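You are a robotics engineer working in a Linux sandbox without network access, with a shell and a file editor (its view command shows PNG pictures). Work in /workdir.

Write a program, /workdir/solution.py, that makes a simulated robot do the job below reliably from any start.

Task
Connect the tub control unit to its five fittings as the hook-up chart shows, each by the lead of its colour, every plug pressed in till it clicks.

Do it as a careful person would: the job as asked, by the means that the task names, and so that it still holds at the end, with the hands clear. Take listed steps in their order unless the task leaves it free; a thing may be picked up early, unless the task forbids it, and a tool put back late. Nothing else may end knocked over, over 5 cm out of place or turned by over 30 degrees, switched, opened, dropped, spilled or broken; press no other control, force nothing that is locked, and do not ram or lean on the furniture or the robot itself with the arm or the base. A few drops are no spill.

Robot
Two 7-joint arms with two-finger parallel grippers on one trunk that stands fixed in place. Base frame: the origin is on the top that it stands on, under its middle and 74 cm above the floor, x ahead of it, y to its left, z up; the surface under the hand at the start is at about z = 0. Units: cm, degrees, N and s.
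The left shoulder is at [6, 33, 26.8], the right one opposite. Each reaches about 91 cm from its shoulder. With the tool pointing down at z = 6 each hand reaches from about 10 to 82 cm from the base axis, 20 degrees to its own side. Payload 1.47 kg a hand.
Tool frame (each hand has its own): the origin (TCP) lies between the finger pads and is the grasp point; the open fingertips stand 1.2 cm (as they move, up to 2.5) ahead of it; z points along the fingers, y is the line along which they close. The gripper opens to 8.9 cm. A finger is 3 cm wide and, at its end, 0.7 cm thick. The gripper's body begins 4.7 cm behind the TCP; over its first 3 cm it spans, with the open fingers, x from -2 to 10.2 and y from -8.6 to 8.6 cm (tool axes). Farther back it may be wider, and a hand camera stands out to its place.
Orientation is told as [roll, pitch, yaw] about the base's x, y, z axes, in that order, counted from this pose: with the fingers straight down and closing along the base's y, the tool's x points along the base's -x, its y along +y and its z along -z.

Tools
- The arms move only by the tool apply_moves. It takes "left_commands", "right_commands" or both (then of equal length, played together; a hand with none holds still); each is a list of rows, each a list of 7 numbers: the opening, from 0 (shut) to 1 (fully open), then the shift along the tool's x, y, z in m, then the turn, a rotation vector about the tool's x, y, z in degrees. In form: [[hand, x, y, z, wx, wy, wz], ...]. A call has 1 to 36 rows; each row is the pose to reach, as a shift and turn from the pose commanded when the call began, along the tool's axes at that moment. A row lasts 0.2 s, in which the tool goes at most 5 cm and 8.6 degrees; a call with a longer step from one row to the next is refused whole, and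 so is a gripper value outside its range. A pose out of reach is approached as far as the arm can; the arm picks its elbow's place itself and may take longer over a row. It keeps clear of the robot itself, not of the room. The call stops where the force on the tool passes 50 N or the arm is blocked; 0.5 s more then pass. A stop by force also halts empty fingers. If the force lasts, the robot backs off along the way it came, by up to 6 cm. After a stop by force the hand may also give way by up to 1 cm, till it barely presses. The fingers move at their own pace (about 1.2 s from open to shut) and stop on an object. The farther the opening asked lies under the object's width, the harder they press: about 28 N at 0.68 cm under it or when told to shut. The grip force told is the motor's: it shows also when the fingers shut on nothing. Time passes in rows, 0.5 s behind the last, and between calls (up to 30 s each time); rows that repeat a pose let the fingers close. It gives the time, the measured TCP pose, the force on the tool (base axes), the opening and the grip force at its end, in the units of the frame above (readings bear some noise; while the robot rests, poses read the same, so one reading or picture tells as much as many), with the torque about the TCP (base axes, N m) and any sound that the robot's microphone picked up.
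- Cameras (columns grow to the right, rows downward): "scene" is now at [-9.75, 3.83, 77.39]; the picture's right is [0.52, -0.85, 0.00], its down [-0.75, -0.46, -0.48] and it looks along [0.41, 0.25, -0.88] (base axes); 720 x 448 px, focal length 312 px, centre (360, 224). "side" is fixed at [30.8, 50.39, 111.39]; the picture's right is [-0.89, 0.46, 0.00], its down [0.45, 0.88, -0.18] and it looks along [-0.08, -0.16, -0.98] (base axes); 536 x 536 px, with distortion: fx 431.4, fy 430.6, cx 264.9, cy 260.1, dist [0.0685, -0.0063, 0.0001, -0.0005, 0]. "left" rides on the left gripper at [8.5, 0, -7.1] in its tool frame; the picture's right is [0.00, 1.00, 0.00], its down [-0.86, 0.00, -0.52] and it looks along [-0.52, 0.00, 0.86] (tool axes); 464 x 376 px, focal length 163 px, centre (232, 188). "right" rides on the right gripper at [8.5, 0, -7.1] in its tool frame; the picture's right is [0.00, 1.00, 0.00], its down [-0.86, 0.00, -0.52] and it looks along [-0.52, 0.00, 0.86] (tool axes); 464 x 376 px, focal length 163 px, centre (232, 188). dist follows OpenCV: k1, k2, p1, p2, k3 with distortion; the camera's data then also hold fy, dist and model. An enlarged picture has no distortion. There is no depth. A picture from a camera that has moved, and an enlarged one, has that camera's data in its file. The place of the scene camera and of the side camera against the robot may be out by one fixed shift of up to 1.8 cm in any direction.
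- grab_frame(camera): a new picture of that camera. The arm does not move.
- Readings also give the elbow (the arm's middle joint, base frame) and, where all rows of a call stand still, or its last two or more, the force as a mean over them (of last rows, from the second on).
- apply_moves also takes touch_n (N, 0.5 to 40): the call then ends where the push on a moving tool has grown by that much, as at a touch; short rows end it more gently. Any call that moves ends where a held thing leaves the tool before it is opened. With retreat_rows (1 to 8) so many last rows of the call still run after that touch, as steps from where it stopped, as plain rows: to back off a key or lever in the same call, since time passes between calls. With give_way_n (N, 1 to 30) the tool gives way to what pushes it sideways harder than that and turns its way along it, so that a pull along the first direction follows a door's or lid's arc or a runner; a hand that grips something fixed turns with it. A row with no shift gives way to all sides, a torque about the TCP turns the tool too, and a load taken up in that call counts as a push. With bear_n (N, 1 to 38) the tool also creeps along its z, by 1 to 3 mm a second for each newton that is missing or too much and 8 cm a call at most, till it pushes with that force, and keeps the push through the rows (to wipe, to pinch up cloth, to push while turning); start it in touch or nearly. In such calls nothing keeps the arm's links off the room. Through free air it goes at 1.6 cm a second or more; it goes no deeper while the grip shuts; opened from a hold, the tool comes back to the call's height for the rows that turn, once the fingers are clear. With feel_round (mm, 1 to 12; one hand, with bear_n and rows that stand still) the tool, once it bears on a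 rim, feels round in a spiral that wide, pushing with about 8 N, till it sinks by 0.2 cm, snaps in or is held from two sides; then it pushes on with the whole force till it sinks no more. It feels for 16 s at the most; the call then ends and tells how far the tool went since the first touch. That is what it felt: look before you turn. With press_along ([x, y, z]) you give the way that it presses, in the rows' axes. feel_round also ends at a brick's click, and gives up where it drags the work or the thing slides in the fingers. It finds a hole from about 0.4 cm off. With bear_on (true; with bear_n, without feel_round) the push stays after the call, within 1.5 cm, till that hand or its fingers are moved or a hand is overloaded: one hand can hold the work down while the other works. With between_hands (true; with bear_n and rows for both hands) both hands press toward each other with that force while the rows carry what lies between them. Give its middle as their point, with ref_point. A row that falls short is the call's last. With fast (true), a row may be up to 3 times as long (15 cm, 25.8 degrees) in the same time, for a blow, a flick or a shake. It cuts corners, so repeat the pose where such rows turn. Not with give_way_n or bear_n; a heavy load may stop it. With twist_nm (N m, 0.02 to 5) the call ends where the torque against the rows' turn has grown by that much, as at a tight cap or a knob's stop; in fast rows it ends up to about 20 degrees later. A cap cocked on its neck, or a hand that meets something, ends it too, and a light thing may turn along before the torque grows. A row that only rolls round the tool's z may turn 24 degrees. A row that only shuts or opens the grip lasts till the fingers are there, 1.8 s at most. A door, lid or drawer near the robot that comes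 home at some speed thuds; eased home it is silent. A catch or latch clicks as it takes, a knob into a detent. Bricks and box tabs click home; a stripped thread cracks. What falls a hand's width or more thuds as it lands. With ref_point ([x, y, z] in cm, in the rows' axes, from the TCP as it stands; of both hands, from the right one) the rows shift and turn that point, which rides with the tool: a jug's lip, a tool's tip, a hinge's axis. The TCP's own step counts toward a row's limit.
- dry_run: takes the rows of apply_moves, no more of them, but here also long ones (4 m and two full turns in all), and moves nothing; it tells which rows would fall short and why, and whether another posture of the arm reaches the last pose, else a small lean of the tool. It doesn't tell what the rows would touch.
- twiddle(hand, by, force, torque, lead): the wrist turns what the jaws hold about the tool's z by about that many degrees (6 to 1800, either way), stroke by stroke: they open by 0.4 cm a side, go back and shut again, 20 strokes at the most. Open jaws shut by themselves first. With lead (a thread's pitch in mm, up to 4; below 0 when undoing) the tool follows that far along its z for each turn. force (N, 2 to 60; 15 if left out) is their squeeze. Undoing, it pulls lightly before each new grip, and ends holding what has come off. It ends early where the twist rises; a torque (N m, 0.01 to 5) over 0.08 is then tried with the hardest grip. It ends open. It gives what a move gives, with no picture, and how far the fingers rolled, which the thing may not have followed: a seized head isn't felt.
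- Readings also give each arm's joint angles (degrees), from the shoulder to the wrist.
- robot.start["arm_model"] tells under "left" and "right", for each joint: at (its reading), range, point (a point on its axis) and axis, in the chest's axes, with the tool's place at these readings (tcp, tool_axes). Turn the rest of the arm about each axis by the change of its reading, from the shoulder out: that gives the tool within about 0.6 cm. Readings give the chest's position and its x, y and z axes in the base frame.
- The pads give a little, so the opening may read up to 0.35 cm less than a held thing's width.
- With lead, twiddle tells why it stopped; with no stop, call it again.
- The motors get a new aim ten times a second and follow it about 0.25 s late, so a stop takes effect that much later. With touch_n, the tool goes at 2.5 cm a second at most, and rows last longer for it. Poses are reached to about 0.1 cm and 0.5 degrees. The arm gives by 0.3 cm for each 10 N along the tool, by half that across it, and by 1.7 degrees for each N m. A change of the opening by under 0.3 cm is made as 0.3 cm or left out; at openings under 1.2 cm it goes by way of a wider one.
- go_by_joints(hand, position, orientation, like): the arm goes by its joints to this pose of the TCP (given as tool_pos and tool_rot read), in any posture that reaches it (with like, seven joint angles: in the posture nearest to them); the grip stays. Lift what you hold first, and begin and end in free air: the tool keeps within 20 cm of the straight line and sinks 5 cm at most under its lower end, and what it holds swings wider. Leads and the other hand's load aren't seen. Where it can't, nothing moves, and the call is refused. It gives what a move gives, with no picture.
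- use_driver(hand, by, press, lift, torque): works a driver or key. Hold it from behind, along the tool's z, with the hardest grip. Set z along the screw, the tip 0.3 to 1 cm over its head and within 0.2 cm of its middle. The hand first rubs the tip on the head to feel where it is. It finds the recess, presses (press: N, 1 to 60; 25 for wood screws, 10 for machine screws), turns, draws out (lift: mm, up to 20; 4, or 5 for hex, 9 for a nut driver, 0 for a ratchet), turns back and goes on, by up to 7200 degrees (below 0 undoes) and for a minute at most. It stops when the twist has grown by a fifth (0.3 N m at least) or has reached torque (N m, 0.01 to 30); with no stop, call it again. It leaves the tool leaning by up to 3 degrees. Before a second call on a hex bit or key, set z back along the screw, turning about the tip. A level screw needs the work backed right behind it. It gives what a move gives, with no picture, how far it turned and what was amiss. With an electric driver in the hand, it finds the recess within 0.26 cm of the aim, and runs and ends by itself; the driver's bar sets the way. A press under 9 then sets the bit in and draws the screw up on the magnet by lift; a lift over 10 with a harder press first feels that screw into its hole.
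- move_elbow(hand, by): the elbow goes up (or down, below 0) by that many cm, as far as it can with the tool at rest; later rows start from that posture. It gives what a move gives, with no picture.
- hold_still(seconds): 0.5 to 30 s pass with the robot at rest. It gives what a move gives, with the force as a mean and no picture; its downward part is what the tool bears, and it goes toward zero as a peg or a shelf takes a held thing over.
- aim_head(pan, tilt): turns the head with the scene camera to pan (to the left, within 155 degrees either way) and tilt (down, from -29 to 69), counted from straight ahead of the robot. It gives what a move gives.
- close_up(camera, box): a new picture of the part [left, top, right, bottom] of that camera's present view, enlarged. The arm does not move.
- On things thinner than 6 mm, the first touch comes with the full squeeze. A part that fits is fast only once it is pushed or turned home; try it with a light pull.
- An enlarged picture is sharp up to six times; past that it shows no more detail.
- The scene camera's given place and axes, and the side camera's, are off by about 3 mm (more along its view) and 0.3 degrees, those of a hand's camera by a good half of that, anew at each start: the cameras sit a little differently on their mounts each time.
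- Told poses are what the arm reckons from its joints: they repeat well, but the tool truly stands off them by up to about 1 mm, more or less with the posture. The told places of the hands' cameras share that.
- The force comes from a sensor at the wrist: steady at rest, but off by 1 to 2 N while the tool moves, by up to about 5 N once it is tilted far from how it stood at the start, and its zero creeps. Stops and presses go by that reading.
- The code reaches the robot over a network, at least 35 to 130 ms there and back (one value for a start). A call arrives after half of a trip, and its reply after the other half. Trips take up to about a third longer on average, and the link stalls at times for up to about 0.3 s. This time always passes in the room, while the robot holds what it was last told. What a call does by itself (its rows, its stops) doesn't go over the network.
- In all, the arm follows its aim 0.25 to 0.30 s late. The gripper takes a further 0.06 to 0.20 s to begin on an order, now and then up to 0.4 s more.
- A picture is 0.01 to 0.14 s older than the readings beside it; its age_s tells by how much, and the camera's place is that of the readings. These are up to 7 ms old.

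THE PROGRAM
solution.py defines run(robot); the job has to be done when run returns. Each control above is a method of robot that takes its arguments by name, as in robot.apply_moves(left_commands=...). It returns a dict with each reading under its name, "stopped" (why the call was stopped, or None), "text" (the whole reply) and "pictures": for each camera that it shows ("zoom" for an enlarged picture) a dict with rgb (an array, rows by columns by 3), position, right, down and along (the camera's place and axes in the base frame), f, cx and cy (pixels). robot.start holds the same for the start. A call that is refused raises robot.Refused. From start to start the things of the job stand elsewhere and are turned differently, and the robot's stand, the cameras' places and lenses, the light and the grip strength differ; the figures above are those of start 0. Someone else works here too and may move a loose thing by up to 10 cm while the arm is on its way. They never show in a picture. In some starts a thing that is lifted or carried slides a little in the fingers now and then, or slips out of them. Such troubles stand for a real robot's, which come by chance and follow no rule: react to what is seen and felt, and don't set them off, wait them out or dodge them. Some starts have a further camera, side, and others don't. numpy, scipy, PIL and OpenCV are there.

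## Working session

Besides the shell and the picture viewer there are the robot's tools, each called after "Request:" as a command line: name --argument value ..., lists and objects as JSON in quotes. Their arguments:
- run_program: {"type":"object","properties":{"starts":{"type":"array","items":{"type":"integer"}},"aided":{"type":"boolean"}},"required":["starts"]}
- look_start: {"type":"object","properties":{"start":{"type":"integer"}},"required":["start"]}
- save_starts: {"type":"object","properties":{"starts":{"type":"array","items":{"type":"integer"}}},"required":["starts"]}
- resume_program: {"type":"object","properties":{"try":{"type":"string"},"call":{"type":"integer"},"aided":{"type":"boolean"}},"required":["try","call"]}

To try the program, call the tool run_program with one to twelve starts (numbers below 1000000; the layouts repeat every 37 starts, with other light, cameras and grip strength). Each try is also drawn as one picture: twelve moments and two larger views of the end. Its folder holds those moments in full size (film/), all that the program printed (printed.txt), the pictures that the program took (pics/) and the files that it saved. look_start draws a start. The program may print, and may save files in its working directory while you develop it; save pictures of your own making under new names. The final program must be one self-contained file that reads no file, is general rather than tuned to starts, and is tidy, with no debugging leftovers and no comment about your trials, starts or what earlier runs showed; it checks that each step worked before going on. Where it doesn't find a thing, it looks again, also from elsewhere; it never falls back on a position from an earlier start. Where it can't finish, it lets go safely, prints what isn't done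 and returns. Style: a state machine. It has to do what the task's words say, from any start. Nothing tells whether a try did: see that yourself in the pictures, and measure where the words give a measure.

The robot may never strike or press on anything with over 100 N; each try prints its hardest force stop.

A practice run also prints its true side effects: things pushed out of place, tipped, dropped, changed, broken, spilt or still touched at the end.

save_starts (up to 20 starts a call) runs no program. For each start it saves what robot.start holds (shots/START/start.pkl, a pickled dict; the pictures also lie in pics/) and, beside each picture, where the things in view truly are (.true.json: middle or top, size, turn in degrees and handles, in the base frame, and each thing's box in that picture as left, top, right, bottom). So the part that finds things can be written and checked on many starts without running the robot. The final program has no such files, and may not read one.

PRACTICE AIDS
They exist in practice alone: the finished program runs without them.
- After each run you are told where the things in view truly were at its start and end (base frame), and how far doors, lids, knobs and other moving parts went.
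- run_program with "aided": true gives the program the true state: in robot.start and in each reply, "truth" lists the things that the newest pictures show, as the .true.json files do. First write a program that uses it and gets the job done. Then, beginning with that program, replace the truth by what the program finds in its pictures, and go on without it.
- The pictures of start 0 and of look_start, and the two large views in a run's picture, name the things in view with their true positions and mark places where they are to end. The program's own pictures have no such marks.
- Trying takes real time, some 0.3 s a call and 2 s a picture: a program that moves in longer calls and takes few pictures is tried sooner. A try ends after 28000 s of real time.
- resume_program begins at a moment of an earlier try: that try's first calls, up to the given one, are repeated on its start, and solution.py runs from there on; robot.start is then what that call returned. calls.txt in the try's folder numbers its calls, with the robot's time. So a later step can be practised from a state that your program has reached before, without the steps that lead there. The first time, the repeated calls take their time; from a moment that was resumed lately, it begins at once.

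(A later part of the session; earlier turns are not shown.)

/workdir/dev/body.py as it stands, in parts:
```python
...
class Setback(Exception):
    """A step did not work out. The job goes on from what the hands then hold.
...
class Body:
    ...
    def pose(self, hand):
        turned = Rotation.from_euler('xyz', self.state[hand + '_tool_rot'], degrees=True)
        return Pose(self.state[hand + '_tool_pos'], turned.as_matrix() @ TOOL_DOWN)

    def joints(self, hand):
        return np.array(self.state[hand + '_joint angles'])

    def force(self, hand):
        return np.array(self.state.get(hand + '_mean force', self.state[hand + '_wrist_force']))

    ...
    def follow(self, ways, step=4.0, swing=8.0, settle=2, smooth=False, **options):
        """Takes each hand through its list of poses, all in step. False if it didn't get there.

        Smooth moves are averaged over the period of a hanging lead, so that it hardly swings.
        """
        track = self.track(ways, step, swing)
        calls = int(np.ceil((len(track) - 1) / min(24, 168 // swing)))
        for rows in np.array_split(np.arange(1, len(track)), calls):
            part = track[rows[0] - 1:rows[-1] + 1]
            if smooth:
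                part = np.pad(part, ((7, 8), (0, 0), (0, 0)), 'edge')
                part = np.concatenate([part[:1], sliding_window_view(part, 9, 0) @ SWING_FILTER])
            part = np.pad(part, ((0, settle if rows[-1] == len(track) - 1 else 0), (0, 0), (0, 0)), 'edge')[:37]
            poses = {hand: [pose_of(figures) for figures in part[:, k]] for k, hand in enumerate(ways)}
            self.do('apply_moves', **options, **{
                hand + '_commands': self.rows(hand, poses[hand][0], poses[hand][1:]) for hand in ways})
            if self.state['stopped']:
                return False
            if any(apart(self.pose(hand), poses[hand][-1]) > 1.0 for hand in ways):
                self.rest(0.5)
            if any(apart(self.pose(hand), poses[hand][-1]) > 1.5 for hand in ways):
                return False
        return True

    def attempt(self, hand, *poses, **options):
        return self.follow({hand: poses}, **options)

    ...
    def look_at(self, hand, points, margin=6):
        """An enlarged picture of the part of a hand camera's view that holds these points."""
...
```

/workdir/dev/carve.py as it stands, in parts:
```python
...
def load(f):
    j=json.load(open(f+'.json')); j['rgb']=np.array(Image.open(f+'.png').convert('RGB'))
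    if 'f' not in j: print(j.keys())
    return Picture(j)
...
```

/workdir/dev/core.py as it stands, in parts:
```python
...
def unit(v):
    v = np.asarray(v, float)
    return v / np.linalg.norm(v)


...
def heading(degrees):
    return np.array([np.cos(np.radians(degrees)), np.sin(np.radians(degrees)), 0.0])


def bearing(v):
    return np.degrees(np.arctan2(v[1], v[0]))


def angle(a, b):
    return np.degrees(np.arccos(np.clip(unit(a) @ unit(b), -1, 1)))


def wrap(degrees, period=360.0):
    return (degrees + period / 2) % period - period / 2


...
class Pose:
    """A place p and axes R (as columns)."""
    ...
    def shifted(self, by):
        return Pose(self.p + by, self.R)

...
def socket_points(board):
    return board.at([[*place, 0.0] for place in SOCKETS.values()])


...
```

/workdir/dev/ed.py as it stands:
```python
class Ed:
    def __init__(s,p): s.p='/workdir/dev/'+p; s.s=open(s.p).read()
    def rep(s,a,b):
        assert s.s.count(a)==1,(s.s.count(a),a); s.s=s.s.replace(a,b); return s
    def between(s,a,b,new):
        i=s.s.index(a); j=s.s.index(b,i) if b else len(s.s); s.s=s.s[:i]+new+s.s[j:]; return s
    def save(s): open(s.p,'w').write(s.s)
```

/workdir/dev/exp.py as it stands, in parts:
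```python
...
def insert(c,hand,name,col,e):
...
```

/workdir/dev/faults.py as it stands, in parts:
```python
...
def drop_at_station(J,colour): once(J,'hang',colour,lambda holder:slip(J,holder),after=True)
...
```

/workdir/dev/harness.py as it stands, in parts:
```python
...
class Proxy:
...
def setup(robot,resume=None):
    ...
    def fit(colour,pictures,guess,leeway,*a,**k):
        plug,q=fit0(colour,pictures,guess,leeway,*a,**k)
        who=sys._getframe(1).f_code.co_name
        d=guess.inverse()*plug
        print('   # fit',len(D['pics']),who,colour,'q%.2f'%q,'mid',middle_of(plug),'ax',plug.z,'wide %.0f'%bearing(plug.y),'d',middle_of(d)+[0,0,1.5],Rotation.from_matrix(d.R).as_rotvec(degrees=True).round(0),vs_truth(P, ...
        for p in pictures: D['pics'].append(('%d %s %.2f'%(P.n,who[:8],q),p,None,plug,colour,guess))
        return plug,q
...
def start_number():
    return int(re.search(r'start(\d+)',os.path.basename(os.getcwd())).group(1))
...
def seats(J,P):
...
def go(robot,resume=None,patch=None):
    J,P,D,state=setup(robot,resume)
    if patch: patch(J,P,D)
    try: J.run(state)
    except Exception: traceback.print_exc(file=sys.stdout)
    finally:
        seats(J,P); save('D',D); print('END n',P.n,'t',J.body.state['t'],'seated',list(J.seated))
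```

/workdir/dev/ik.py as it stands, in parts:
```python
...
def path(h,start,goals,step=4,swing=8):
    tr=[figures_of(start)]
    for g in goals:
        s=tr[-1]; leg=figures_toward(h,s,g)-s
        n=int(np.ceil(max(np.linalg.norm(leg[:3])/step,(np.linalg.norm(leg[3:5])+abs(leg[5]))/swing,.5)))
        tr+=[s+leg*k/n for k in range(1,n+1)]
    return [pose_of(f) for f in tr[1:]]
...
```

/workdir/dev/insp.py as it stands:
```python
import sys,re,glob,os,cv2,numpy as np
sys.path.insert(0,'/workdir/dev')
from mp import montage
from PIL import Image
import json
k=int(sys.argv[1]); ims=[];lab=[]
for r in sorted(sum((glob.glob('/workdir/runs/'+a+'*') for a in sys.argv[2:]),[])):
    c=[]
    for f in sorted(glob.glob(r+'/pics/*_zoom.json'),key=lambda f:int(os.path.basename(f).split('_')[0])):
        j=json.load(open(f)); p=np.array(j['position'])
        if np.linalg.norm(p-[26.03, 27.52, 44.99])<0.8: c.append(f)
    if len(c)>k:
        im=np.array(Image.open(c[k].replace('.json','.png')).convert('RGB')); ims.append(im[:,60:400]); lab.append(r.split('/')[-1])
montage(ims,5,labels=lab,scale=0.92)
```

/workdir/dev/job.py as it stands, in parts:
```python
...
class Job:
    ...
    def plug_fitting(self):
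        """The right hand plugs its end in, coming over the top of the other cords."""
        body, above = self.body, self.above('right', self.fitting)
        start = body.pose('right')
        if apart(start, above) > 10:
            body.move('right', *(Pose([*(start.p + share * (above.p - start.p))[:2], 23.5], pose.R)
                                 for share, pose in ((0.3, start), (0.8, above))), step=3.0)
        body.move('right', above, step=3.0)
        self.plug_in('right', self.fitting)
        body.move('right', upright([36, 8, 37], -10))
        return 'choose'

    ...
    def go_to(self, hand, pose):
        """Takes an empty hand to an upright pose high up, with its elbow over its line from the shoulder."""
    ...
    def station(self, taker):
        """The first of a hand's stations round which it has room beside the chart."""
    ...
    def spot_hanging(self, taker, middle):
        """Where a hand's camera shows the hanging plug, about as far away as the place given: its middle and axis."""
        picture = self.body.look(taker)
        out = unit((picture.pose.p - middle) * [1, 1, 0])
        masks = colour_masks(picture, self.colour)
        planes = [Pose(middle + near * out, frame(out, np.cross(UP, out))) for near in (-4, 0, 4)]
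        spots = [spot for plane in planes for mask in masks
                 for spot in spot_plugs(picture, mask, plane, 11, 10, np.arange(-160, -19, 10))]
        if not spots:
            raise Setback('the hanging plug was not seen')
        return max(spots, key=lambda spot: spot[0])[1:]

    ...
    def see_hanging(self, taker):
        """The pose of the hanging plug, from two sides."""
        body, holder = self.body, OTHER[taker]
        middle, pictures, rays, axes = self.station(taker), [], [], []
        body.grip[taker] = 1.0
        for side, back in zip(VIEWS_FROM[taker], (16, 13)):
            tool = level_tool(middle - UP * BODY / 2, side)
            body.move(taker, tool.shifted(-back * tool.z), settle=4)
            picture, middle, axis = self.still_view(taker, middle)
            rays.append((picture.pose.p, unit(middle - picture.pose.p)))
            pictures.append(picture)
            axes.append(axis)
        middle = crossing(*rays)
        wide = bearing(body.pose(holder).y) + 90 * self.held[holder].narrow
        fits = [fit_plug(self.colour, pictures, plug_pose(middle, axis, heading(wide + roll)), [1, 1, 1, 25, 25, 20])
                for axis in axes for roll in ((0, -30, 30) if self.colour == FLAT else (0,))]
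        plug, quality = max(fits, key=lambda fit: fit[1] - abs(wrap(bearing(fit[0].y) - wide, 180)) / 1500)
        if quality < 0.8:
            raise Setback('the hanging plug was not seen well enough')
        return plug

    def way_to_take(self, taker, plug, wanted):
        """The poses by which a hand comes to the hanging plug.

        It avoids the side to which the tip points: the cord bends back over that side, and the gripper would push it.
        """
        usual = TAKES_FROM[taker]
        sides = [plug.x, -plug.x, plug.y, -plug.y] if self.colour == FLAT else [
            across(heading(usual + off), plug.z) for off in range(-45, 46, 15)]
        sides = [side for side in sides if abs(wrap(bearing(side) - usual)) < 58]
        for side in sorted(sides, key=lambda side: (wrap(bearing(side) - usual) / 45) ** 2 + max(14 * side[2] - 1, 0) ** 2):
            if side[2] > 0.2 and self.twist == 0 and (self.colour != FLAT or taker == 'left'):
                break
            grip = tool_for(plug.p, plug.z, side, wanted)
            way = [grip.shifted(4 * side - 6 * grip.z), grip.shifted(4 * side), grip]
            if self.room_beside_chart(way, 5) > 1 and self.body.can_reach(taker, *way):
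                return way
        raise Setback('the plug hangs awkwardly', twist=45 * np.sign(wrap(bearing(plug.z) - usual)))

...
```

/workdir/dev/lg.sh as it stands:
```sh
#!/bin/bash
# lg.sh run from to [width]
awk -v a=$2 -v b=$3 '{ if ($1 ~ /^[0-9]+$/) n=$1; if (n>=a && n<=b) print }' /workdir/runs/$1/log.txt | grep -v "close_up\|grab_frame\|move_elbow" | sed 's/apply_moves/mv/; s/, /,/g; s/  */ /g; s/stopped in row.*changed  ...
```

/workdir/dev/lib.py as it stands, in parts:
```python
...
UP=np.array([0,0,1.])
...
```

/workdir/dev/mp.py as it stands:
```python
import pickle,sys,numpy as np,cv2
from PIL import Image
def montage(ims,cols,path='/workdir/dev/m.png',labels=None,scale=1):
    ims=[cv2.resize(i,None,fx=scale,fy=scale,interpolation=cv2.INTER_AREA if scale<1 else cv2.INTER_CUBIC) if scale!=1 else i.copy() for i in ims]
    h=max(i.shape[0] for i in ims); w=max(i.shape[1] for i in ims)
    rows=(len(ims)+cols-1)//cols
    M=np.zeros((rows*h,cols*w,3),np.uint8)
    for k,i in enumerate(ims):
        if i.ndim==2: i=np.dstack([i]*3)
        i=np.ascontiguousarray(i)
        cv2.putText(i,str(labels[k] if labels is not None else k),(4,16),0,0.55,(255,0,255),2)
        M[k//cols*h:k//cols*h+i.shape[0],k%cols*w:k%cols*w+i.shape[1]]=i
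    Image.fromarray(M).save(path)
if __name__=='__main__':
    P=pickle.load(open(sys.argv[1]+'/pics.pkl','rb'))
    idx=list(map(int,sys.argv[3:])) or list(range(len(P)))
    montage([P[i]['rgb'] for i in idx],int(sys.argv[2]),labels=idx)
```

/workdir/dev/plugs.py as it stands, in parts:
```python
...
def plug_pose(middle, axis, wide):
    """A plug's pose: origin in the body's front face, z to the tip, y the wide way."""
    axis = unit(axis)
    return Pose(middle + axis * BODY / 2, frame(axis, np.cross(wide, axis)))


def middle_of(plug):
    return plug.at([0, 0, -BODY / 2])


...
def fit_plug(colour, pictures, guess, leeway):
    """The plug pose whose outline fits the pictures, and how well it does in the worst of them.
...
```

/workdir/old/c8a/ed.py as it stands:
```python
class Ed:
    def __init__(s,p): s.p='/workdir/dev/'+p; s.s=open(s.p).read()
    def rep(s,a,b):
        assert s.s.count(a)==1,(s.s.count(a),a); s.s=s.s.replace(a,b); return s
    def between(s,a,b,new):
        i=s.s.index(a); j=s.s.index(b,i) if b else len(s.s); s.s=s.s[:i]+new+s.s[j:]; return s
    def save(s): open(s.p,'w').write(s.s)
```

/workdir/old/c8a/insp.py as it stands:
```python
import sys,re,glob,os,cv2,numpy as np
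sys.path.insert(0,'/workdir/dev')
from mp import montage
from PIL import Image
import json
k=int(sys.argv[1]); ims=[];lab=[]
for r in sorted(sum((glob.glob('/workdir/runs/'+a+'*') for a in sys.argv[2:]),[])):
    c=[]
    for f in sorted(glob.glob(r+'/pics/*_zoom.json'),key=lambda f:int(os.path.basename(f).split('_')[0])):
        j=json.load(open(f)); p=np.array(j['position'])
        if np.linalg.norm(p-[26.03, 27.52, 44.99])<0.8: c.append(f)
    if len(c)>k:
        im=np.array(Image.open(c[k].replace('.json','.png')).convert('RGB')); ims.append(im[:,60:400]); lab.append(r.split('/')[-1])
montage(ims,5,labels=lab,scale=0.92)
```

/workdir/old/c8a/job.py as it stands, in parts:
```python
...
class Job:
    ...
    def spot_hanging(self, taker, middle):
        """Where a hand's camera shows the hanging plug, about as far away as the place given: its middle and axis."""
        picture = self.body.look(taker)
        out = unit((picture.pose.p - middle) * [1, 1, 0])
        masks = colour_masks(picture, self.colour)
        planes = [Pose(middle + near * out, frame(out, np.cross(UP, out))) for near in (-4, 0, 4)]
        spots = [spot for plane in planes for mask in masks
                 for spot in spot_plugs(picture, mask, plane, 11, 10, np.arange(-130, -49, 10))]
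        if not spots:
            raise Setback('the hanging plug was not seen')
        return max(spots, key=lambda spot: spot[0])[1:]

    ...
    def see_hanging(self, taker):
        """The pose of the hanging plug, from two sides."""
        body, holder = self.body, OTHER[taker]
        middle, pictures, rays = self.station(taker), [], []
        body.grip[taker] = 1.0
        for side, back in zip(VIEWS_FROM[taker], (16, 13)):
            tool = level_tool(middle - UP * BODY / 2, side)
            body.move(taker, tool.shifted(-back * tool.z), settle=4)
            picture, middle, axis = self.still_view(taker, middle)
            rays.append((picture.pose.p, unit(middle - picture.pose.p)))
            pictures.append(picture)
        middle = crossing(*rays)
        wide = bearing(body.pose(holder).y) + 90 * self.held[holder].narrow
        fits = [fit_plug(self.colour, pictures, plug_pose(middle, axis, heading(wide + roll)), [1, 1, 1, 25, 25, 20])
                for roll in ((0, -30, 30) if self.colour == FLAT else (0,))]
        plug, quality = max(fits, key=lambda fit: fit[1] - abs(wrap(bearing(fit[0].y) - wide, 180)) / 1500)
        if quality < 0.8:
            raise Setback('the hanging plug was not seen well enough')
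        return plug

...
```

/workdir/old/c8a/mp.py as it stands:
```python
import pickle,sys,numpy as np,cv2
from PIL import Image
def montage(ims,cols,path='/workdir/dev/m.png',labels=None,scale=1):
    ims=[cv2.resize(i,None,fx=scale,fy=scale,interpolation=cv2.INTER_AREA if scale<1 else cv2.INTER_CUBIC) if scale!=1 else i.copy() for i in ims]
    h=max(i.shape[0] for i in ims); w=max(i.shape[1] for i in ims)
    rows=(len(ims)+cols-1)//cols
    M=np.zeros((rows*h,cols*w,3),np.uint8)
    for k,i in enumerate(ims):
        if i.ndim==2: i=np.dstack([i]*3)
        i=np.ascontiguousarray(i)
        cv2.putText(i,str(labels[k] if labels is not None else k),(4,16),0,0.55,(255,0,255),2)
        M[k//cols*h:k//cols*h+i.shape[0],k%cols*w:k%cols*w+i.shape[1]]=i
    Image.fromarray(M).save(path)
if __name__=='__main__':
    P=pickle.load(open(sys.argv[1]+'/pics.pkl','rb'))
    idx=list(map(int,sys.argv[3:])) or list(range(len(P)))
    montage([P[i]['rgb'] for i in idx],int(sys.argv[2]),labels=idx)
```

```bash
cd /workdir; grep -E "# \[|SETBACK|see_hanging" runs/036_start11/log.txt | cut -c1-200; awk '/plug_port/{f=1} f' runs/036_start11/log.txt | grep -v "close_up\|move_elbow" | sed 's/apply_moves/mv/; s/, /,/g; s/  */ /g; s/q\[[^]]*\]//; s/stopped in row.*changed by as much.*/TOUCH/' | cut -c1-250 | sed -n 4,50p; python3 - <<'EOF'
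import pickle,sys
sys.path.insert(0,'dev')
from mp import montage
ims=pickle.load(open('runs/036_start11/ims.pkl','rb'))
montage([ims[i] for i in (0,1,2,3,6,7,10,11,12,13,14,15)],4,scale=0.8,labels=(0,1,2,3,6,7,10,11,12,13,14,15))
EOF
```

```text
   # [560 t996 r0] pick green
   # [575 t1028 r65] take green
   # fit 4 see_hanging green q0.60 mid [ 39.82 -10.72  19.61] ax [-0.91 -0.29 -0.3 ] wide -75 d [-0.23 -0.22 -0.49] [-15.  -9. -18.] TRUE-mine [0.81 0.52 0.22] yaw -17.0 tilt 48 (mine 73)
   # fit 6 see_hanging green q0.44 mid [ 39.31 -10.8   19.62] ax [ 0.96  0.05 -0.29] wide -87 d [ 0.02 -0.03 -0.47] [ 40.  35. -20.] TRUE-mine [-1.04  0.77 -0.75] yaw -17.0 tilt 48 (mine 73)
   # SETBACK the hanging plug was not seen well enough
   # [587 t1042 r116] recover green
   # [587 t1042 r116] take green
   # fit 8 see_hanging green q0.45 mid [ 38.43 -10.52  19.04] ax [-0.61  0.06 -0.79] wide -118 d [-0.16 -0.5   0.39] [ 7. -0. 25.] TRUE-mine [ 1.15  0.8  -0.72] yaw 6.0 tilt 49 (mine 38)
   # fit 10 see_hanging green q0.65 mid [ 38.93 -11.02  19.41] ax [ 0.38 -0.85 -0.36] wide -109 d [ 0.18 -0.06  0.05] [-18.  -6. -42.] TRUE-mine [-0.7  -0.42  0.01] yaw 6.0 tilt 49 (mine 69)
   # SETBACK the hanging plug was not seen well enough
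   # [599 t1057 r159] recover green
   # [599 t1057 r159] take green
   # fit 12 see_hanging green q0.43 mid [ 37.38 -11.71  19.5 ] ax [ 0.28 -0.22 -0.93] wide -72 d [ 0.01  0.25 -0.16] [-13.  -7.  -8.] TRUE-mine [ 0.09 -0.1   0.05] yaw 30.0 tilt 49 (mine 21)
   # fit 14 see_hanging green q0.86 mid [ 37.56 -11.18  19.29] ax [ 0.17 -0.74 -0.65] wide -144 d [ 0.19 -0.29 -0.07] [-11. -23.  28.] TRUE-mine [-0.09 -0.06  0.04] yaw 30.0 tilt 49 (mine 49)
   # [616 t1080 r218] let_hang green
   # [622 t1103 r287] take green
   # fit 19 see_hanging green q0.89 mid [39.7  -7.15 13.74] ax [-0.28  0.41 -0.87] wide -45 d [-0.01  0.07 -0.28] [ 11. -22.  -8.] TRUE-mine [0.09 0.02 0.07] yaw 50.0 tilt 30 (mine 30)
   # fit 21 see_hanging green q0.89 mid [39.7  -7.15 13.74] ax [-0.28  0.41 -0.87] wide -45 d [-0.16  0.16 -0.18] [ 24.  19. -23.] TRUE-mine [0.09 0.02 0.07] yaw 50.0 tilt 30 (mine 30)
   # [637 t1120 r333] plug_port green
644 mv t1131.9 | l n9 p[18.55,29.91,17.61] F[-0.2,0.1,-0.4] w1.48  | r n9 p[20.93,13.5,22.34] F[-0.3,-1.8,0.7] w1.48 q[31,-8,29,134,58,46,81] 
 # fit 26 check_hold green q0.76 mid [21.12 13.28 20.41] ax [ 0.12 -0.17 -0.98] wide -150 d [ 0.79 -0.05 0.11] [ 1. 8. -0.] TRUE-mine [-0.9 0.07 -0.27] yaw 36.0 tilt 3 (mine 12)
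 # fit 27 check_hold green q0.58 mid [21.91 12.1 21.13] ax [-0.04 0.06 -1. ] wide -150 d [ 2.25 -0.15 0.48] [-0. -8. 0.] TRUE-mine [-2.05 0.15 0.78] yaw 36.0 tilt 3 (mine 4)
 # fit 28 check_hold green q0.61 mid [21.83 11.95 20.27] ax [ 0.2 -0.34 -0.92] wide -150 d [ 2.28 -0. -0.66] [ 0. 20. -0.] TRUE-mine [-2.33 0.01 -1.19] yaw 36.0 tilt 3 (mine 24)
 # fit 29 check_hold green q0.92 mid [18.56 29.99 15.78] ax [ 0.3 -0.01 -0.95] wide -100 d [ 0.23 -0.01 -0.05] [ 0. 5. -0.] TRUE-mine [0.17 0.05 0.07] yaw -36.0 tilt 19 (mine 17)
 # fit 30 check_hold green q0.83 mid [18.24 30.04 15.96] ax [ 0.43 -0.04 -0.9 ] wide -100 d [-0.06 -0.02 0.7 ] [-0. 13. 0.] TRUE-mine [0.24 0.05 0.39] yaw -36.0 tilt 19 (mine 26)
 # fit 31 check_hold green q0.92 mid [18.56 29.99 15.78] ax [ 0.29 -0.01 -0.96] wide -100 d [ 0.22 -0.01 -1.05] [ 0. 4. -0.] TRUE-mine [0.18 0.05 0.07] yaw -36.0 tilt 19 (mine 17)
647 mv t1135.2 | l n9 p[17.19,30.09,11.85] F[-0.1,-0.2,-0.0] w1.48  
648 mv t1136.6 | l n4 p[18.08,29.87,12.27] F[0.1,-0.2,-0.2] w1.48  
649 mv t1138.2 | l n5 p[18.14,29.94,11.98] F[0.1,-0.3,-0.1] w1.48  
651 mv t1139.9 | l n15 p[18.54,29.9,11.31] F[-0.2,0.2,0.7] w1.48  TOUCH
652 hold_still t1141.0 
653 mv t1158.1 | l n10 p[18.55,30.53,11.29] F[-3.6,-0.8,6.9] w1.48  the left tool went since the first touch: [0.01,0.62,-0.04]
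654 hold_still t1159.2 
656 mv t1160.5 | l n3 p[18.8,30.47,11.45] F[0.0,-0.1,-0.2] w1.48  
657 mv t1162.1 | l n5 p[18.26,30.51,12.63] F[-0.1,-0.3,-0.2] w1.48  
658 mv t1163.7 | l n5 p[18.54,29.91,17.61] F[0.0,-0.0,0.1] w1.48  
 # fit 32 check_hold green q0.92 mid [18.51 29.99 15.81] ax [ 0.33 -0.02 -0.95] wide -100 d [ 0.2 -0.01 -0.09] [-0. 6. -0.] TRUE-mine [0.2 0.03 0.03] yaw -37.0 tilt 21 (mine 19)
 # fit 33 check_hold green q0.92 mid [18.52 29.99 15.81] ax [ 0.32 -0.02 -0.95] wide -100 d [ 0.2 -0.01 0.91] [-0. 6. -0.] TRUE-mine [0.2 0.03 0.03] yaw -37.0 tilt 21 (mine 19)
 # fit 34 check_hold green q0.92 mid [18.51 29.99 15.81] ax [ 0.33 -0.02 -0.95] wide -100 d [ 0.2 -0.01 -1.09] [-0. 6. -0.] TRUE-mine [0.2 0.03 0.03] yaw -37.0 tilt 21 (mine 19)
660 mv t1166.7 | l n10 p[18.47,30.8,12.39] F[0.1,0.1,-0.0] w1.48  
661 mv t1168.1 | l n4 p[18.15,29.91,12.26] F[0.0,-0.2,-0.2] w1.48  
662 mv t1169.7 | l n5 p[18.17,29.91,12.05] F[0.2,0.0,-0.1] w1.48  
664 mv t1171.5 | l n16 p[18.56,29.93,11.28] F[0.0,-0.3,0.5] w1.48  TOUCH
665 hold_still t1172.5 
666 mv t1189.7 | l n10 p[18.61,30.52,11.28] F[-3.6,-0.6,7.0] w1.48  the left tool went since the first touch: [0.05,0.61,0.0]
667 hold_still t1190.8 
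669 mv t1192.1 | l n3 p[18.83,30.48,11.37] F[-0.5,-0.2,0.6] w1.48  
670 mv t1193.7 | l n5 p[18.23,30.49,12.65] F[0.1,-0.1,-0.2] w1.48  
671 mv t1195.3 | l n5 p[18.59,29.92,17.61] F[-0.0,0.1,0.0] w1.48  
 # fit 35 check_hold green q0.92 mid [18.57 29.99 15.84] ax [ 0.33 -0.02 -0.94] wide -100 d [ 0.22 0. -0.11] [ 0. 7. -0.] TRUE-mine [ 0.21 -0.06 0.06] yaw -38.0 tilt 23 (mine 19)
 # fit 36 check_hold green q0.92 mid [18.58 29.99 15.84] ax [ 0.33 -0.02 -0.94] wide -100 d [0.22 0. 0.89] [ 0. 7. -0.] TRUE-mine [ 0.21 -0.06 0.06] yaw -38.0 tilt 23 (mine 19)
 # fit 37 check_hold green q0.92 mid [18.57 29.99 15.83] ax [ 0.33 -0.02 -0.94] wide -100 d [ 0.22 0. -1.11] [ 0. 7. -0.] TRUE-mine [ 0.21 -0.06 0.06] yaw -38.0 tilt 23 (mine 20)
673 mv t1198.1 | l n9 p[17.17,30.03,11.78] F[0.0,-0.2,-0.3] w1.48  
674 mv t1199.5 | l n4 p[18.07,29.96,12.23] F[-0.0,-0.1,-0.1] w1.48  
675 mv t1201.1 | l n5 p[18.22,29.92,12.04] F[0.1,-0.0,-0.0] w1.48  
677 mv t1202.9 | l n16 p[18.61,29.88,11.3] F[0.3,-0.2,0.3] w1.48  TOUCH
678 hold_still t1204.0 
679 mv t1221.2 | l n10 p[18.73,30.44,11.31] F[-3.6,-0.7,7.0] w1.48  the left tool went since the first touch: [0.13,0.56,0.03]
680 hold_still t1222.2 
682 mv t1223.5 | l n3 p[18.79,30.44,11.42] F[-0.2,-0.1,-0.0] w1.48  
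683 mv t1225.1 | l n5 p[18.26,30.43,12.61] F[-0.0,-0.0,-0.1] w1.48  
684 mv t1226.7 | l n5 p[18.55,29.95,17.61] F[-0.1,-0.1,0.0] w1.48  
 # fit 38 check_hold green q0.92 mid [18.51 30.02 15.86] ax [ 0.36 -0.03 -0.93] wide -100 d [ 0.19 -0. -0.14] [ 0. 9. -0.] TRUE-mine [0.17 0.07 0.08] yaw -38.0 tilt 24 (mine 21)
 # fit 39 check_hold green q0.92 mid [18.51 30.02 15.86] ax [ 0.36 -0.03 -0.93] wide -100 d [ 0.2 -0. 0.86] [ 0. 9. -0.] TRUE-mine [0.17 0.07 0.08] yaw -38.0 tilt 24 (mine 21)
 # fit 40 check_hold green q0.92 mid [18.5 30.02 15.86] ax [ 0.36 -0.03 -0.93] wide -100 d [ 0.19 -0. -1.14] [ 0. 9. -0.] TRUE-mine [0.17 0.07 0.08] yaw -38.0 tilt 24 (mine 21)
686 mv t1229.5 | l n9 p[17.99,29.91,12.2] F[0.0,-0.0,-0.2] w1.48  
```

View /workdir/dev/m.png

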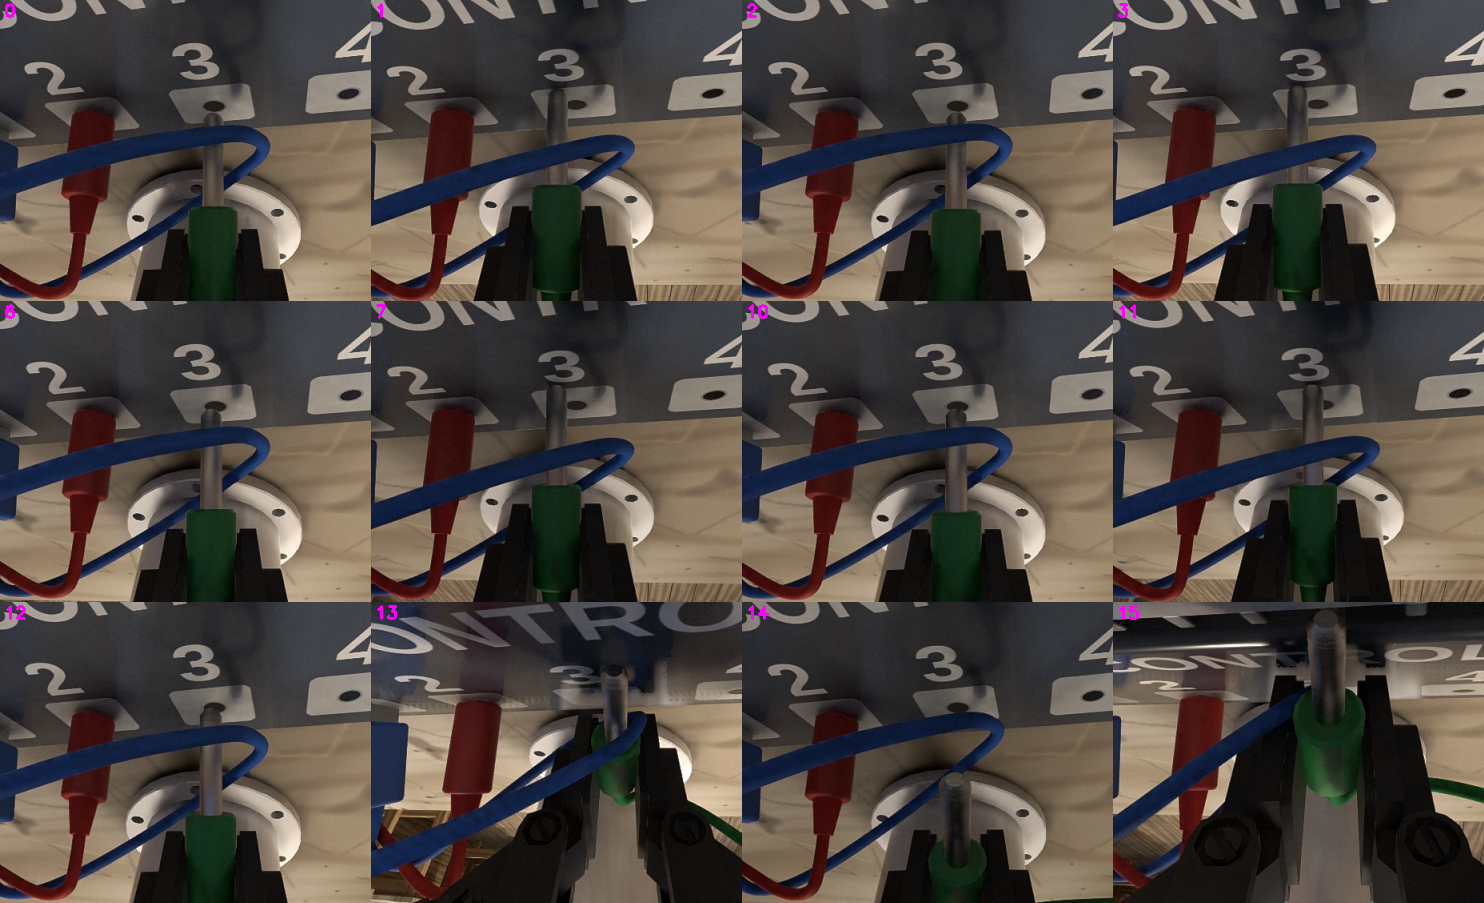

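```bash
cd /workdir && python3 dev/insp.py 2 029 030 031
```

```text
(no output)
```

View /workdir/dev/m.png

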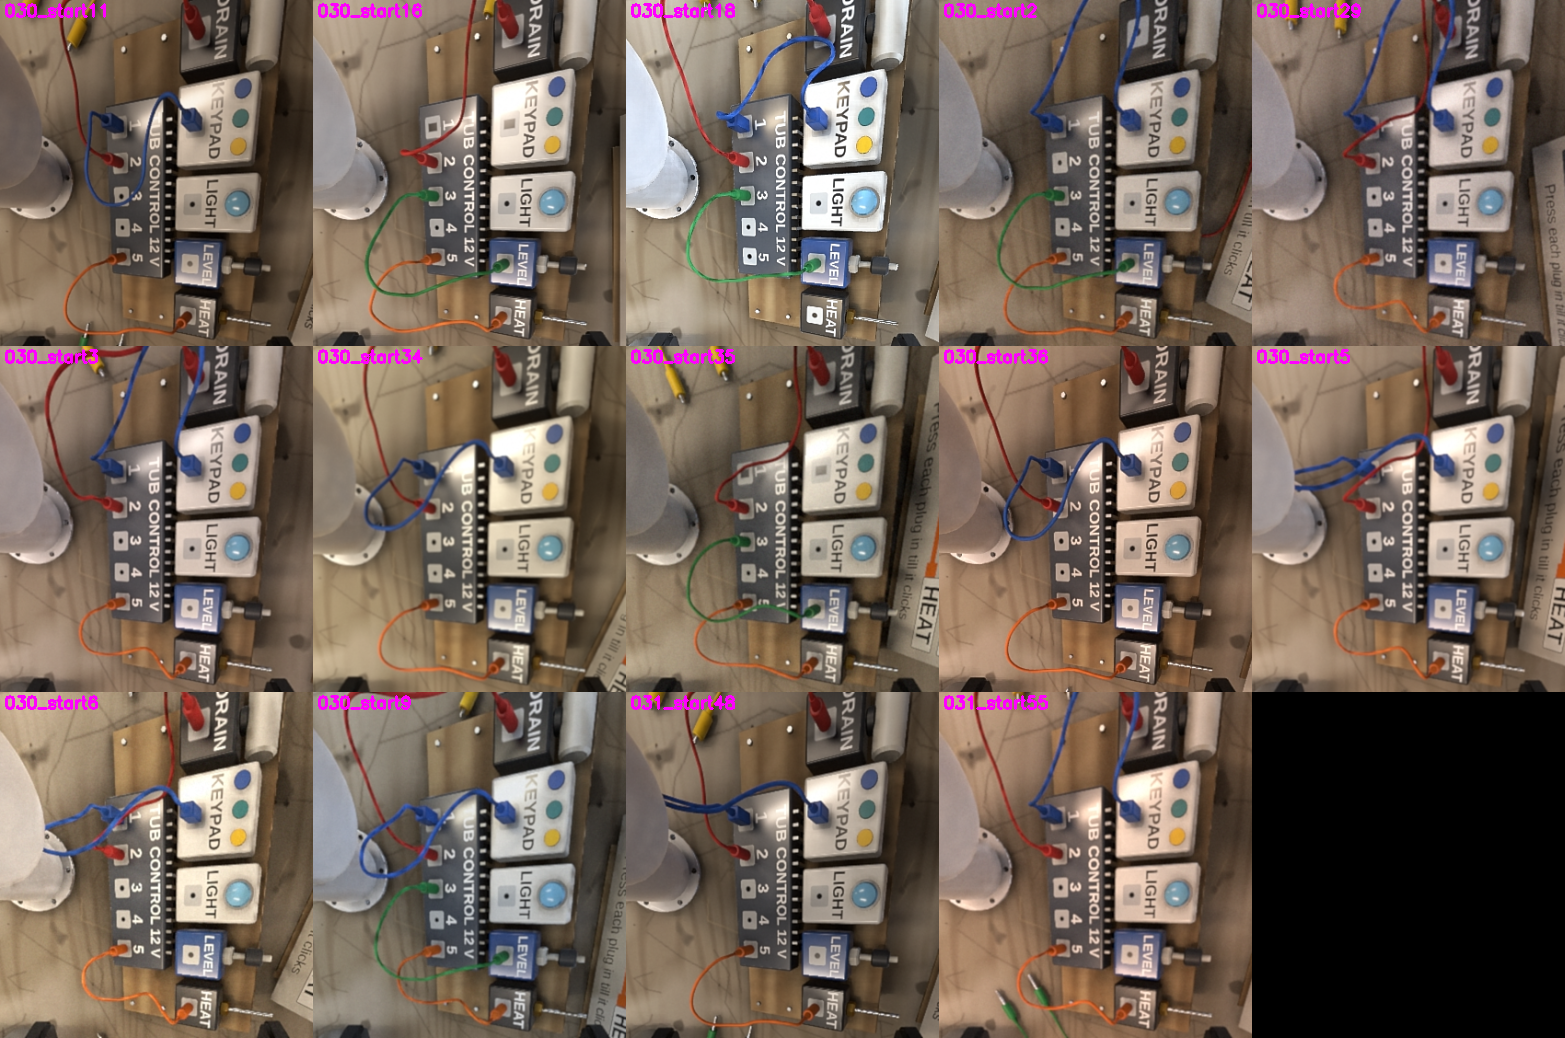

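```bash
cd /workdir && grep -E "# \[" runs/030_start11/log.txt | sed -n 8,24p | tr '\n' ';'; echo; bash dev/lg.sh 030_start11 248 256 170 | grep -v "# fit"; cat > dev/exp_loop.py <<'EOF'
import sys
sys.path.insert(0,'/workdir/dev')
from faults import *
def trial(robot,ck,via):
    J,P,D,state=setup(robot,ck)
    b=J.body; ims=[]
    def snap():
        ims.append(P.close_up(camera='scene',box=[226,140,386,240])['pictures']['zoom']['rgb'])
    above,start=J.above('right',J.fitting),b.pose('right')
    print('start',start.p,'above',above.p)
    try:
        way=via(start,above)
        for w in way:
            print(b.attempt('right',w,step=3.0),b.pose('right').p.round(1),b.force('right'),b.joints('right').round()); snap()
        J.plug_fitting()
        J.go_to('right',OVERVIEW)
        ims.append(b.look_at('right',socket_points(J.board),20).rgb)
    except Exception: traceback.print_exc(file=sys.stdout)
    seats(J,P); save('ims',ims)
EOF
cat > solution.py <<'EOF'
import sys
sys.path.insert(0,'/workdir/dev')
from exp_loop import *
def run(robot):
    trial(robot,'/workdir/runs/030_start11/ck/248.pkl',lambda s,a:[Pose([*(s.p+k*(a.p-s.p))[:2],23.5],p.R) for k,p in ((0.3,s),(0.8,a))]+[a])
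EOF
```

```text
   # [98 t170 r617] plug_fitting red;   # [119 t209 r732] inspect red;   # [122 t213 r742] pick blue;   # [134 t234 r800] take blue;   # [152 t264 r917] let_hang blue;   # [157 t284 r1017] take blue;   # [183 t315 r1140] plug_port blue;   # [184 t318 r1157] recover blue;   # [185 t320 r1166] take blue;   # [202 t347 r1271] recover blue;   # [204 t350 r1281] take blue;   # [222 t376 r1380] plug_port blue;   # [248 t427 r1637] plug_fitting blue;   # [277 t476 r1842] inspect blue;   # [280 t481 r1848] pick orange;   # [293 t503 r1894] take orange;   # [311 t531 r1973] let_hang orange;
248 mv t427.0 | l n2 p[0.04,76.01,36.02] F[-0.4,0.0,0.2] w8.87 q[-94,-8,-4,104,0,84,-7] 
 # [248 t427 r1637] plug_fitting blue
249 mv t430.0 | r n12 p[26.73,34.21,23.47] F[-0.5,-2.1,2.2] w1.68 q[68,23,6,107,11,5,147] 
250 mv t431.4 | r n4 p[28.0,37.17,20.37] F[-0.5,-1.6,1.9] w1.68 q[68,32,6,99,11,4,146] 
252 mv t434.3 | r n9 p[28.02,38.18,15.06] F[-0.9,-2.2,2.1] w1.68 q[86,40,-13,99,11,-7,148] 
253 mv t435.7 | r n4 p[28.04,37.19,15.04] F[-0.7,-2.3,2.4] w1.68 q[86,39,-13,102,11,-9,147] 
254 mv t437.3 | r n5 p[28.16,37.23,14.66] F[-1.2,-2.4,2.1] w1.68 q[85,39,-12,102,11,-9,147] 
255 mv t439.2 | r n8 p[28.56,37.48,13.95] F[-1.4,-1.6,2.4] w1.68 q[83,40,-11,101,11,-10,147] TOUCH
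256 hold_still t440.3 
```

Request:
resume_program --try "030_start11" --call 248 --aided true

```text
start 11: the program ran to its end; ended at 434 s after 8 calls; force stops 0; side effects: ctl blue lead is still touched; picture: runs/037_start11/film.png
truly, at the start (base frame, cm): red lead middle [42.0, 64.2, 0.3]; red plug middle [39.1, 53.7, 0.7], turned -168.0 degrees; red plug middle [45.7, 55.1, 0.7], turned -168.0 degrees; blue lead middle [35.7, 71.0, 0.3]; blue plug middle [31.5, 61.3, 0.8], turned 175.0 degrees; blue plug middle [38.3, 60.7, 0.8], turned 175.0 degrees; yellow lead middle [17.5, 61.8, 0.3]; yellow plug middle [9.0, 55.6, 0.7], turned 145.0 degrees; yellow plug middle [14.6, 51.7, 0.7], turned 145.0 degrees; green lead middle [12.0, -6.9, 0.3]; green plug middle [12.0, 4.6, 0.8], turned -17.0 degrees; green plug middle [18.5, 2.6, 0.8], turned -17.0 degrees; orange lead middle [29.1, -7.1, 0.3]; orange plug middle [23.7, 2.9, 0.8], turned 11.0 degrees; orange plug middle [30.4, 4.2, 0.8], turned 11.0 degrees; hook-up chart middle [62.3, 21.8, 13.4], turned -99.0 degrees
truly, at the end (base frame, cm): red lead middle [19.7, 43.7, 12.6]; red plug middle [29.7, 46.6, 11.5], turned -141.0 degrees; red plug middle [19.9, 34.4, 6.9], turned -70.0 degrees; blue lead middle [23.5, 41.5, 13.9]; blue plug middle [27.0, 36.4, 13.7], turned -137.0 degrees; blue plug middle [17.7, 41.4, 1.5], turned -39.0 degrees; yellow lead middle [17.5, 61.8, 0.3]; yellow plug middle [9.0, 55.6, 0.7], turned 145.0 degrees; yellow plug middle [14.6, 51.7, 0.7], turned 145.0 degrees; green lead middle [12.0, -6.9, 0.3]; green plug middle [12.0, 4.6, 0.8], turned -17.0 degrees; green plug middle [18.5, 2.6, 0.8], turned -17.0 degrees; orange lead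 middle [29.1, -7.1, 0.3]; orange plug middle [23.7, 2.9, 0.8], turned 11.0 degrees; orange plug middle [30.4, 4.2, 0.8], turned 11.0 degrees; hook-up chart middle [62.3, 21.8, 13.4], turned -99.0 degrees
start [20.96 22.29 22.37] above [28.09 37.19 20.37]
True [23.1 26.8 23.4] [ 0.15 -0.98  0.43] [ 36.  18.  34. 108.  37.  37. 100.]
True [26.6 34.2 23.6] [-0.54 -1.83  1.95] [ 69.  23.   6. 107.  11.   5. 147.]
True [28.1 37.2 20.4] [-0.88 -1.93  1.5 ] [ 68.  32.   6.  99.  11.   4. 146.]
Traceback (most recent call last):
  File "/workdir/dev/exp_loop.py", line 15, in trial
    J.plug_fitting()
    ~~~~~~~~~~~~~~^^
  File "/workdir/dev/harness.py", line 54, in g
    try: return f()
                ~^^
  File "/workdir/dev/job.py", line 346, in plug_fitting
    self.plug_in('right', self.fitting)
    ~~~~~~~~~~~~^^^^^^^^^^^^^^^^^^^^^^^
  File "/workdir/dev/job.py", line 685, in plug_in
    raise Setback('the plug has slid in the fingers')
body.Setback: the plug has slid in the fingers
```

```bash
cd /workdir && cat > dev/t10.py <<'EOF'
import sys,pickle,glob,time
sys.path.insert(0,'/workdir/dev')
from job import *
for r in ('035_start11','036_start11'):
    D=pickle.load(open('/workdir/runs/'+r+'/D.pkl','rb'))['pics']
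    idx=[i for i,d in enumerate(D) if 'see_hang' in d[0]][::2]; seen=set()
    for i in idx:
        if D[i][0].split()[0] in seen: continue
        seen.add(D[i][0].split()[0])
        pics=[D[i][1],D[i+1][1]]; c=D[i][4]; g=D[i][5]; t=time.time()
        q0=float(D[i][0].split()[-1])
        axes=[-UP]+[unit(heading(b)*0.8-UP) for b in range(0,360,90)]
        fits=[fit_plug(c,pics,plug_pose(middle_of(g),a,heading(0.1)),[1,1,1,25,25,20]) for a in axes]
        best=max(fits,key=lambda f:f[1])
        print(r,D[i][0],'|',' '.join('%.2f'%f[1] for f in fits),'tilt %.0f'%angle(best[0].z,-UP),'%.1fs'%(time.time()-t),flush=True)
EOF
python3 dev/t10.py
```

```text
035_start11 587 see_hang 0.33 | 0.30 0.37 0.34 0.49 0.83 tilt 51 1.2s
035_start11 599 see_hang 0.51 | 0.91 0.59 0.34 0.91 0.91 tilt 50 1.2s
035_start11 611 see_hang 0.87 | 0.37 0.37 0.36 0.35 0.87 tilt 50 1.3s
035_start11 632 see_hang 0.01 | 0.01 0.50 0.01 0.01 0.20 tilt 28 1.2s
035_start11 645 see_hang 0.85 | 0.85 0.45 0.85 0.85 0.85 tilt 29 1.1s
035_start11 711 see_hang 0.92 | 0.92 0.92 0.92 0.92 0.92 tilt 44 1.0s
035_start11 724 see_hang 0.93 | 0.93 0.93 0.93 0.93 0.93 tilt 43 1.1s
035_start11 747 see_hang 0.95 | 0.95 0.95 0.95 0.95 0.95 tilt 44 0.9s
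035_start11 770 see_hang 0.48 | 0.89 0.89 0.89 0.89 0.43 tilt 42 1.1s
035_start11 782 see_hang 0.84 | 0.84 0.47 0.84 0.84 0.84 tilt 41 1.1s
035_start11 911 see_hang 0.90 | 0.90 0.90 0.90 0.90 0.90 tilt 4 1.7s
035_start11 932 see_hang 0.93 | 0.93 0.93 0.93 0.93 0.93 tilt 17 1.7s
036_start11 587 see_hang 0.60 | 0.89 0.43 0.33 0.89 0.89 tilt 49 1.2s
036_start11 599 see_hang 0.45 | 0.90 0.66 0.38 0.43 0.90 tilt 49 1.3s
036_start11 611 see_hang 0.43 | 0.41 0.66 0.35 0.34 0.86 tilt 49 1.1s
036_start11 632 see_hang 0.89 | 0.89 0.89 0.89 0.89 0.89 tilt 30 1.0s
```

```bash
cd /workdir && python3 - <<'EOF'
import sys; sys.path.insert(0,'dev')
from ed import Ed
e=Ed('job.py')
e.rep("np.arange(-160, -19, 10))]","np.arange(-130, -49, 10))]")
e.rep("middle, pictures, rays, axes = self.station(taker), [], [], []","middle, pictures, rays = self.station(taker), [], []")
e.rep("            axes.append(axis)\n","")
e.between("        fits = [fit_plug(self.colour, pictures, plug_pose(middle, axis, heading(wide + roll))","    def way_to_take","""        for guess in (axis, *(0.8 * heading(way) - UP for way in range(0, 360, 90))):
            fits = [fit_plug(self.colour, pictures, plug_pose(middle, guess, heading(wide + roll)), [1, 1, 1, 25, 25, 20])
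                    for roll in ((0, -30, 30) if self.colour == FLAT else (0,))]
            plug, quality = max(fits, key=lambda fit: fit[1] - abs(wrap(bearing(fit[0].y) - wide, 180)) / 1500)
            if quality >= 0.8:
                return plug
        raise Setback('the hanging plug was not seen well enough')

""")
e.rep("""                                 for share, pose in ((0.3, start), (0.8, above))), step=3.0)
""","""                                 for share, pose in ((0.3, start), (0.8, above))), step=3.0)
            if self.fitting == 'KEYPAD':    # its slack cord is lifted aside, or it may stay draped round the next ports
                body.attempt('right', above.shifted([-1, 6, 6]), step=3.0)
""")
e.save()
EOF
cat dev/ik.py | head -45; python3 dev/mock.py 1 rb 2>&1 | tail -8
```

```text
import sys,pickle
sys.path.insert(0,'/workdir/dev')
from plugs import *
from lib import Kin
from dbg import *
M=pickle.load(open('/workdir/shots/0/start.pkl','rb'))['arm_model']
K={h:Kin(M[h]) for h in HANDS}
def fk(h,q):
    p,R,P,A=K[h].fk(np.array(q,float)); return Pose(p,R)
def jac(h,q):
    a,B,P,A=K[h].fk(q); return a,B,np.r_[np.cross(A,a-P).T/100,A.T],P
def path(h,start,goals,step=4,swing=8):
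    tr=[figures_of(start)]
    for g in goals:
        s=tr[-1]; leg=figures_toward(h,s,g)-s
        n=int(np.ceil(max(np.linalg.norm(leg[:3])/step,(np.linalg.norm(leg[3:5])+abs(leg[5]))/swing,.5)))
        tr+=[s+leg*k/n for k in range(1,n+1)]
    return [pose_of(f) for f in tr[1:]]
def track(h,q,poses,W=np.ones(7),pref=None,gain=0,sub=1):
    q=np.array(q,float); Q=[]
    for T in poses:
        for it in range(8):
            a,B,J,P=jac(h,q)
            e=np.r_[(T.p-a)/100,Rotation.from_matrix(T.R@B.T).as_rotvec()]
            Ji=(W[:,None]*J.T)@np.linalg.inv((J*W)@J.T+1e-5*np.eye(6))
            dq=np.degrees(Ji@e)
            if pref is not None and it<2: dq+=gain*(np.eye(7)-Ji@J)@(pref-q)
            q=q+dq
        Q.append(q.copy())
    return np.array(Q)
if __name__=='__main__':
    from exp import WORK
    R=lambda p,s: tool_for(np.array(p,float),-UP,heading(s),WORK['right'])
    cases=[('right',[25,-16,13,93,4,103,72],lambda T:[T.shifted([0,-4,-5]),R([36,-12,27],-85)],[66,-52,-56,152,29,49,-95]),
      ('right',[66,-52,-56,152,29,49,-95],lambda T:[R([34,15,27],-70),R([27,18,20],-70),R([26,18,18],-70)],[154,-44,-89,135,62,10,-121]),
      ('right',[122,-44,-114,100,15,95,-120],lambda T:[fk('right',[31,-39,-54,158,40,61,-119])],[31,-39,-54,158,40,61,-119]),
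      ('right',[54,-32,-50,127,40,84,-102],lambda T:[fk('right',[25,-16,13,93,4,103,72])],[25,-16,13,93,4,103,72]),
      ('left',[-50,-36,72,120,71,77,84],lambda T:[fk('left',[-106,-36,115,76,57,112,47])],[-106,-36,115,76,57,112,47]),
      ('left',[-57,13,3,137,16,47,25],lambda T:[Pose([*T.p[:2],45],T.R),upright([34,55,54],30,15),upright([35,15,54],-30,15),fk('left',[-22,-8,65,84,14,86,-26])],[-22,-8,65,84,14,86,-26])]
    for h,q,g,res in cases:
        T=fk(h,q); print(h,track(h,q,path(h,T,g(T)))[-1].round(),'real',res)
inspect blue 268
     joints r [26. 21. 36.] [ 68.   8.  -0.  90.   6.  68. -24.] 0.0
finish  271
     joints l [32. 62. 36.] [-48. -17.  -0. 113.  -0.  84.  42.] 0.0
     joints r [32.  2. 36.] [ 53.  -8.   0. 104.   0.  84. -37.] 0.0
Not done: the orange lead from port 5 to HEAT.
Not done: the green lead from port 3 to LEVEL.
Not done: the yellow lead from port 4 to LIGHT.
```

```bash
cd /workdir && cat > solution.py <<'EOF'
import sys
sys.path.insert(0,'/workdir/dev')
from faults import *
def fail_takes(J,colour,skip):
    f=J.see_hanging; count=[0]
    def g(taker):
        if J.colour==colour:
            count[0]+=1
            if skip<count[0]<=skip+5: raise Setback('made')
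        return f(taker)
    J.see_hanging=g
def patch(J,P,D):
    n=start_number()
    if n==16: drop_at_station(J,'red'); drop_at_station(J,'blue'); drop_at_station(J,'orange')
    if n==20: fail_takes(J,'red',0); fail_takes(J,'green',0)
def run(robot): go(robot,None,patch)
EOF
cp solution.py dev/wrap_faults2.py
```

```text
(no output)
```

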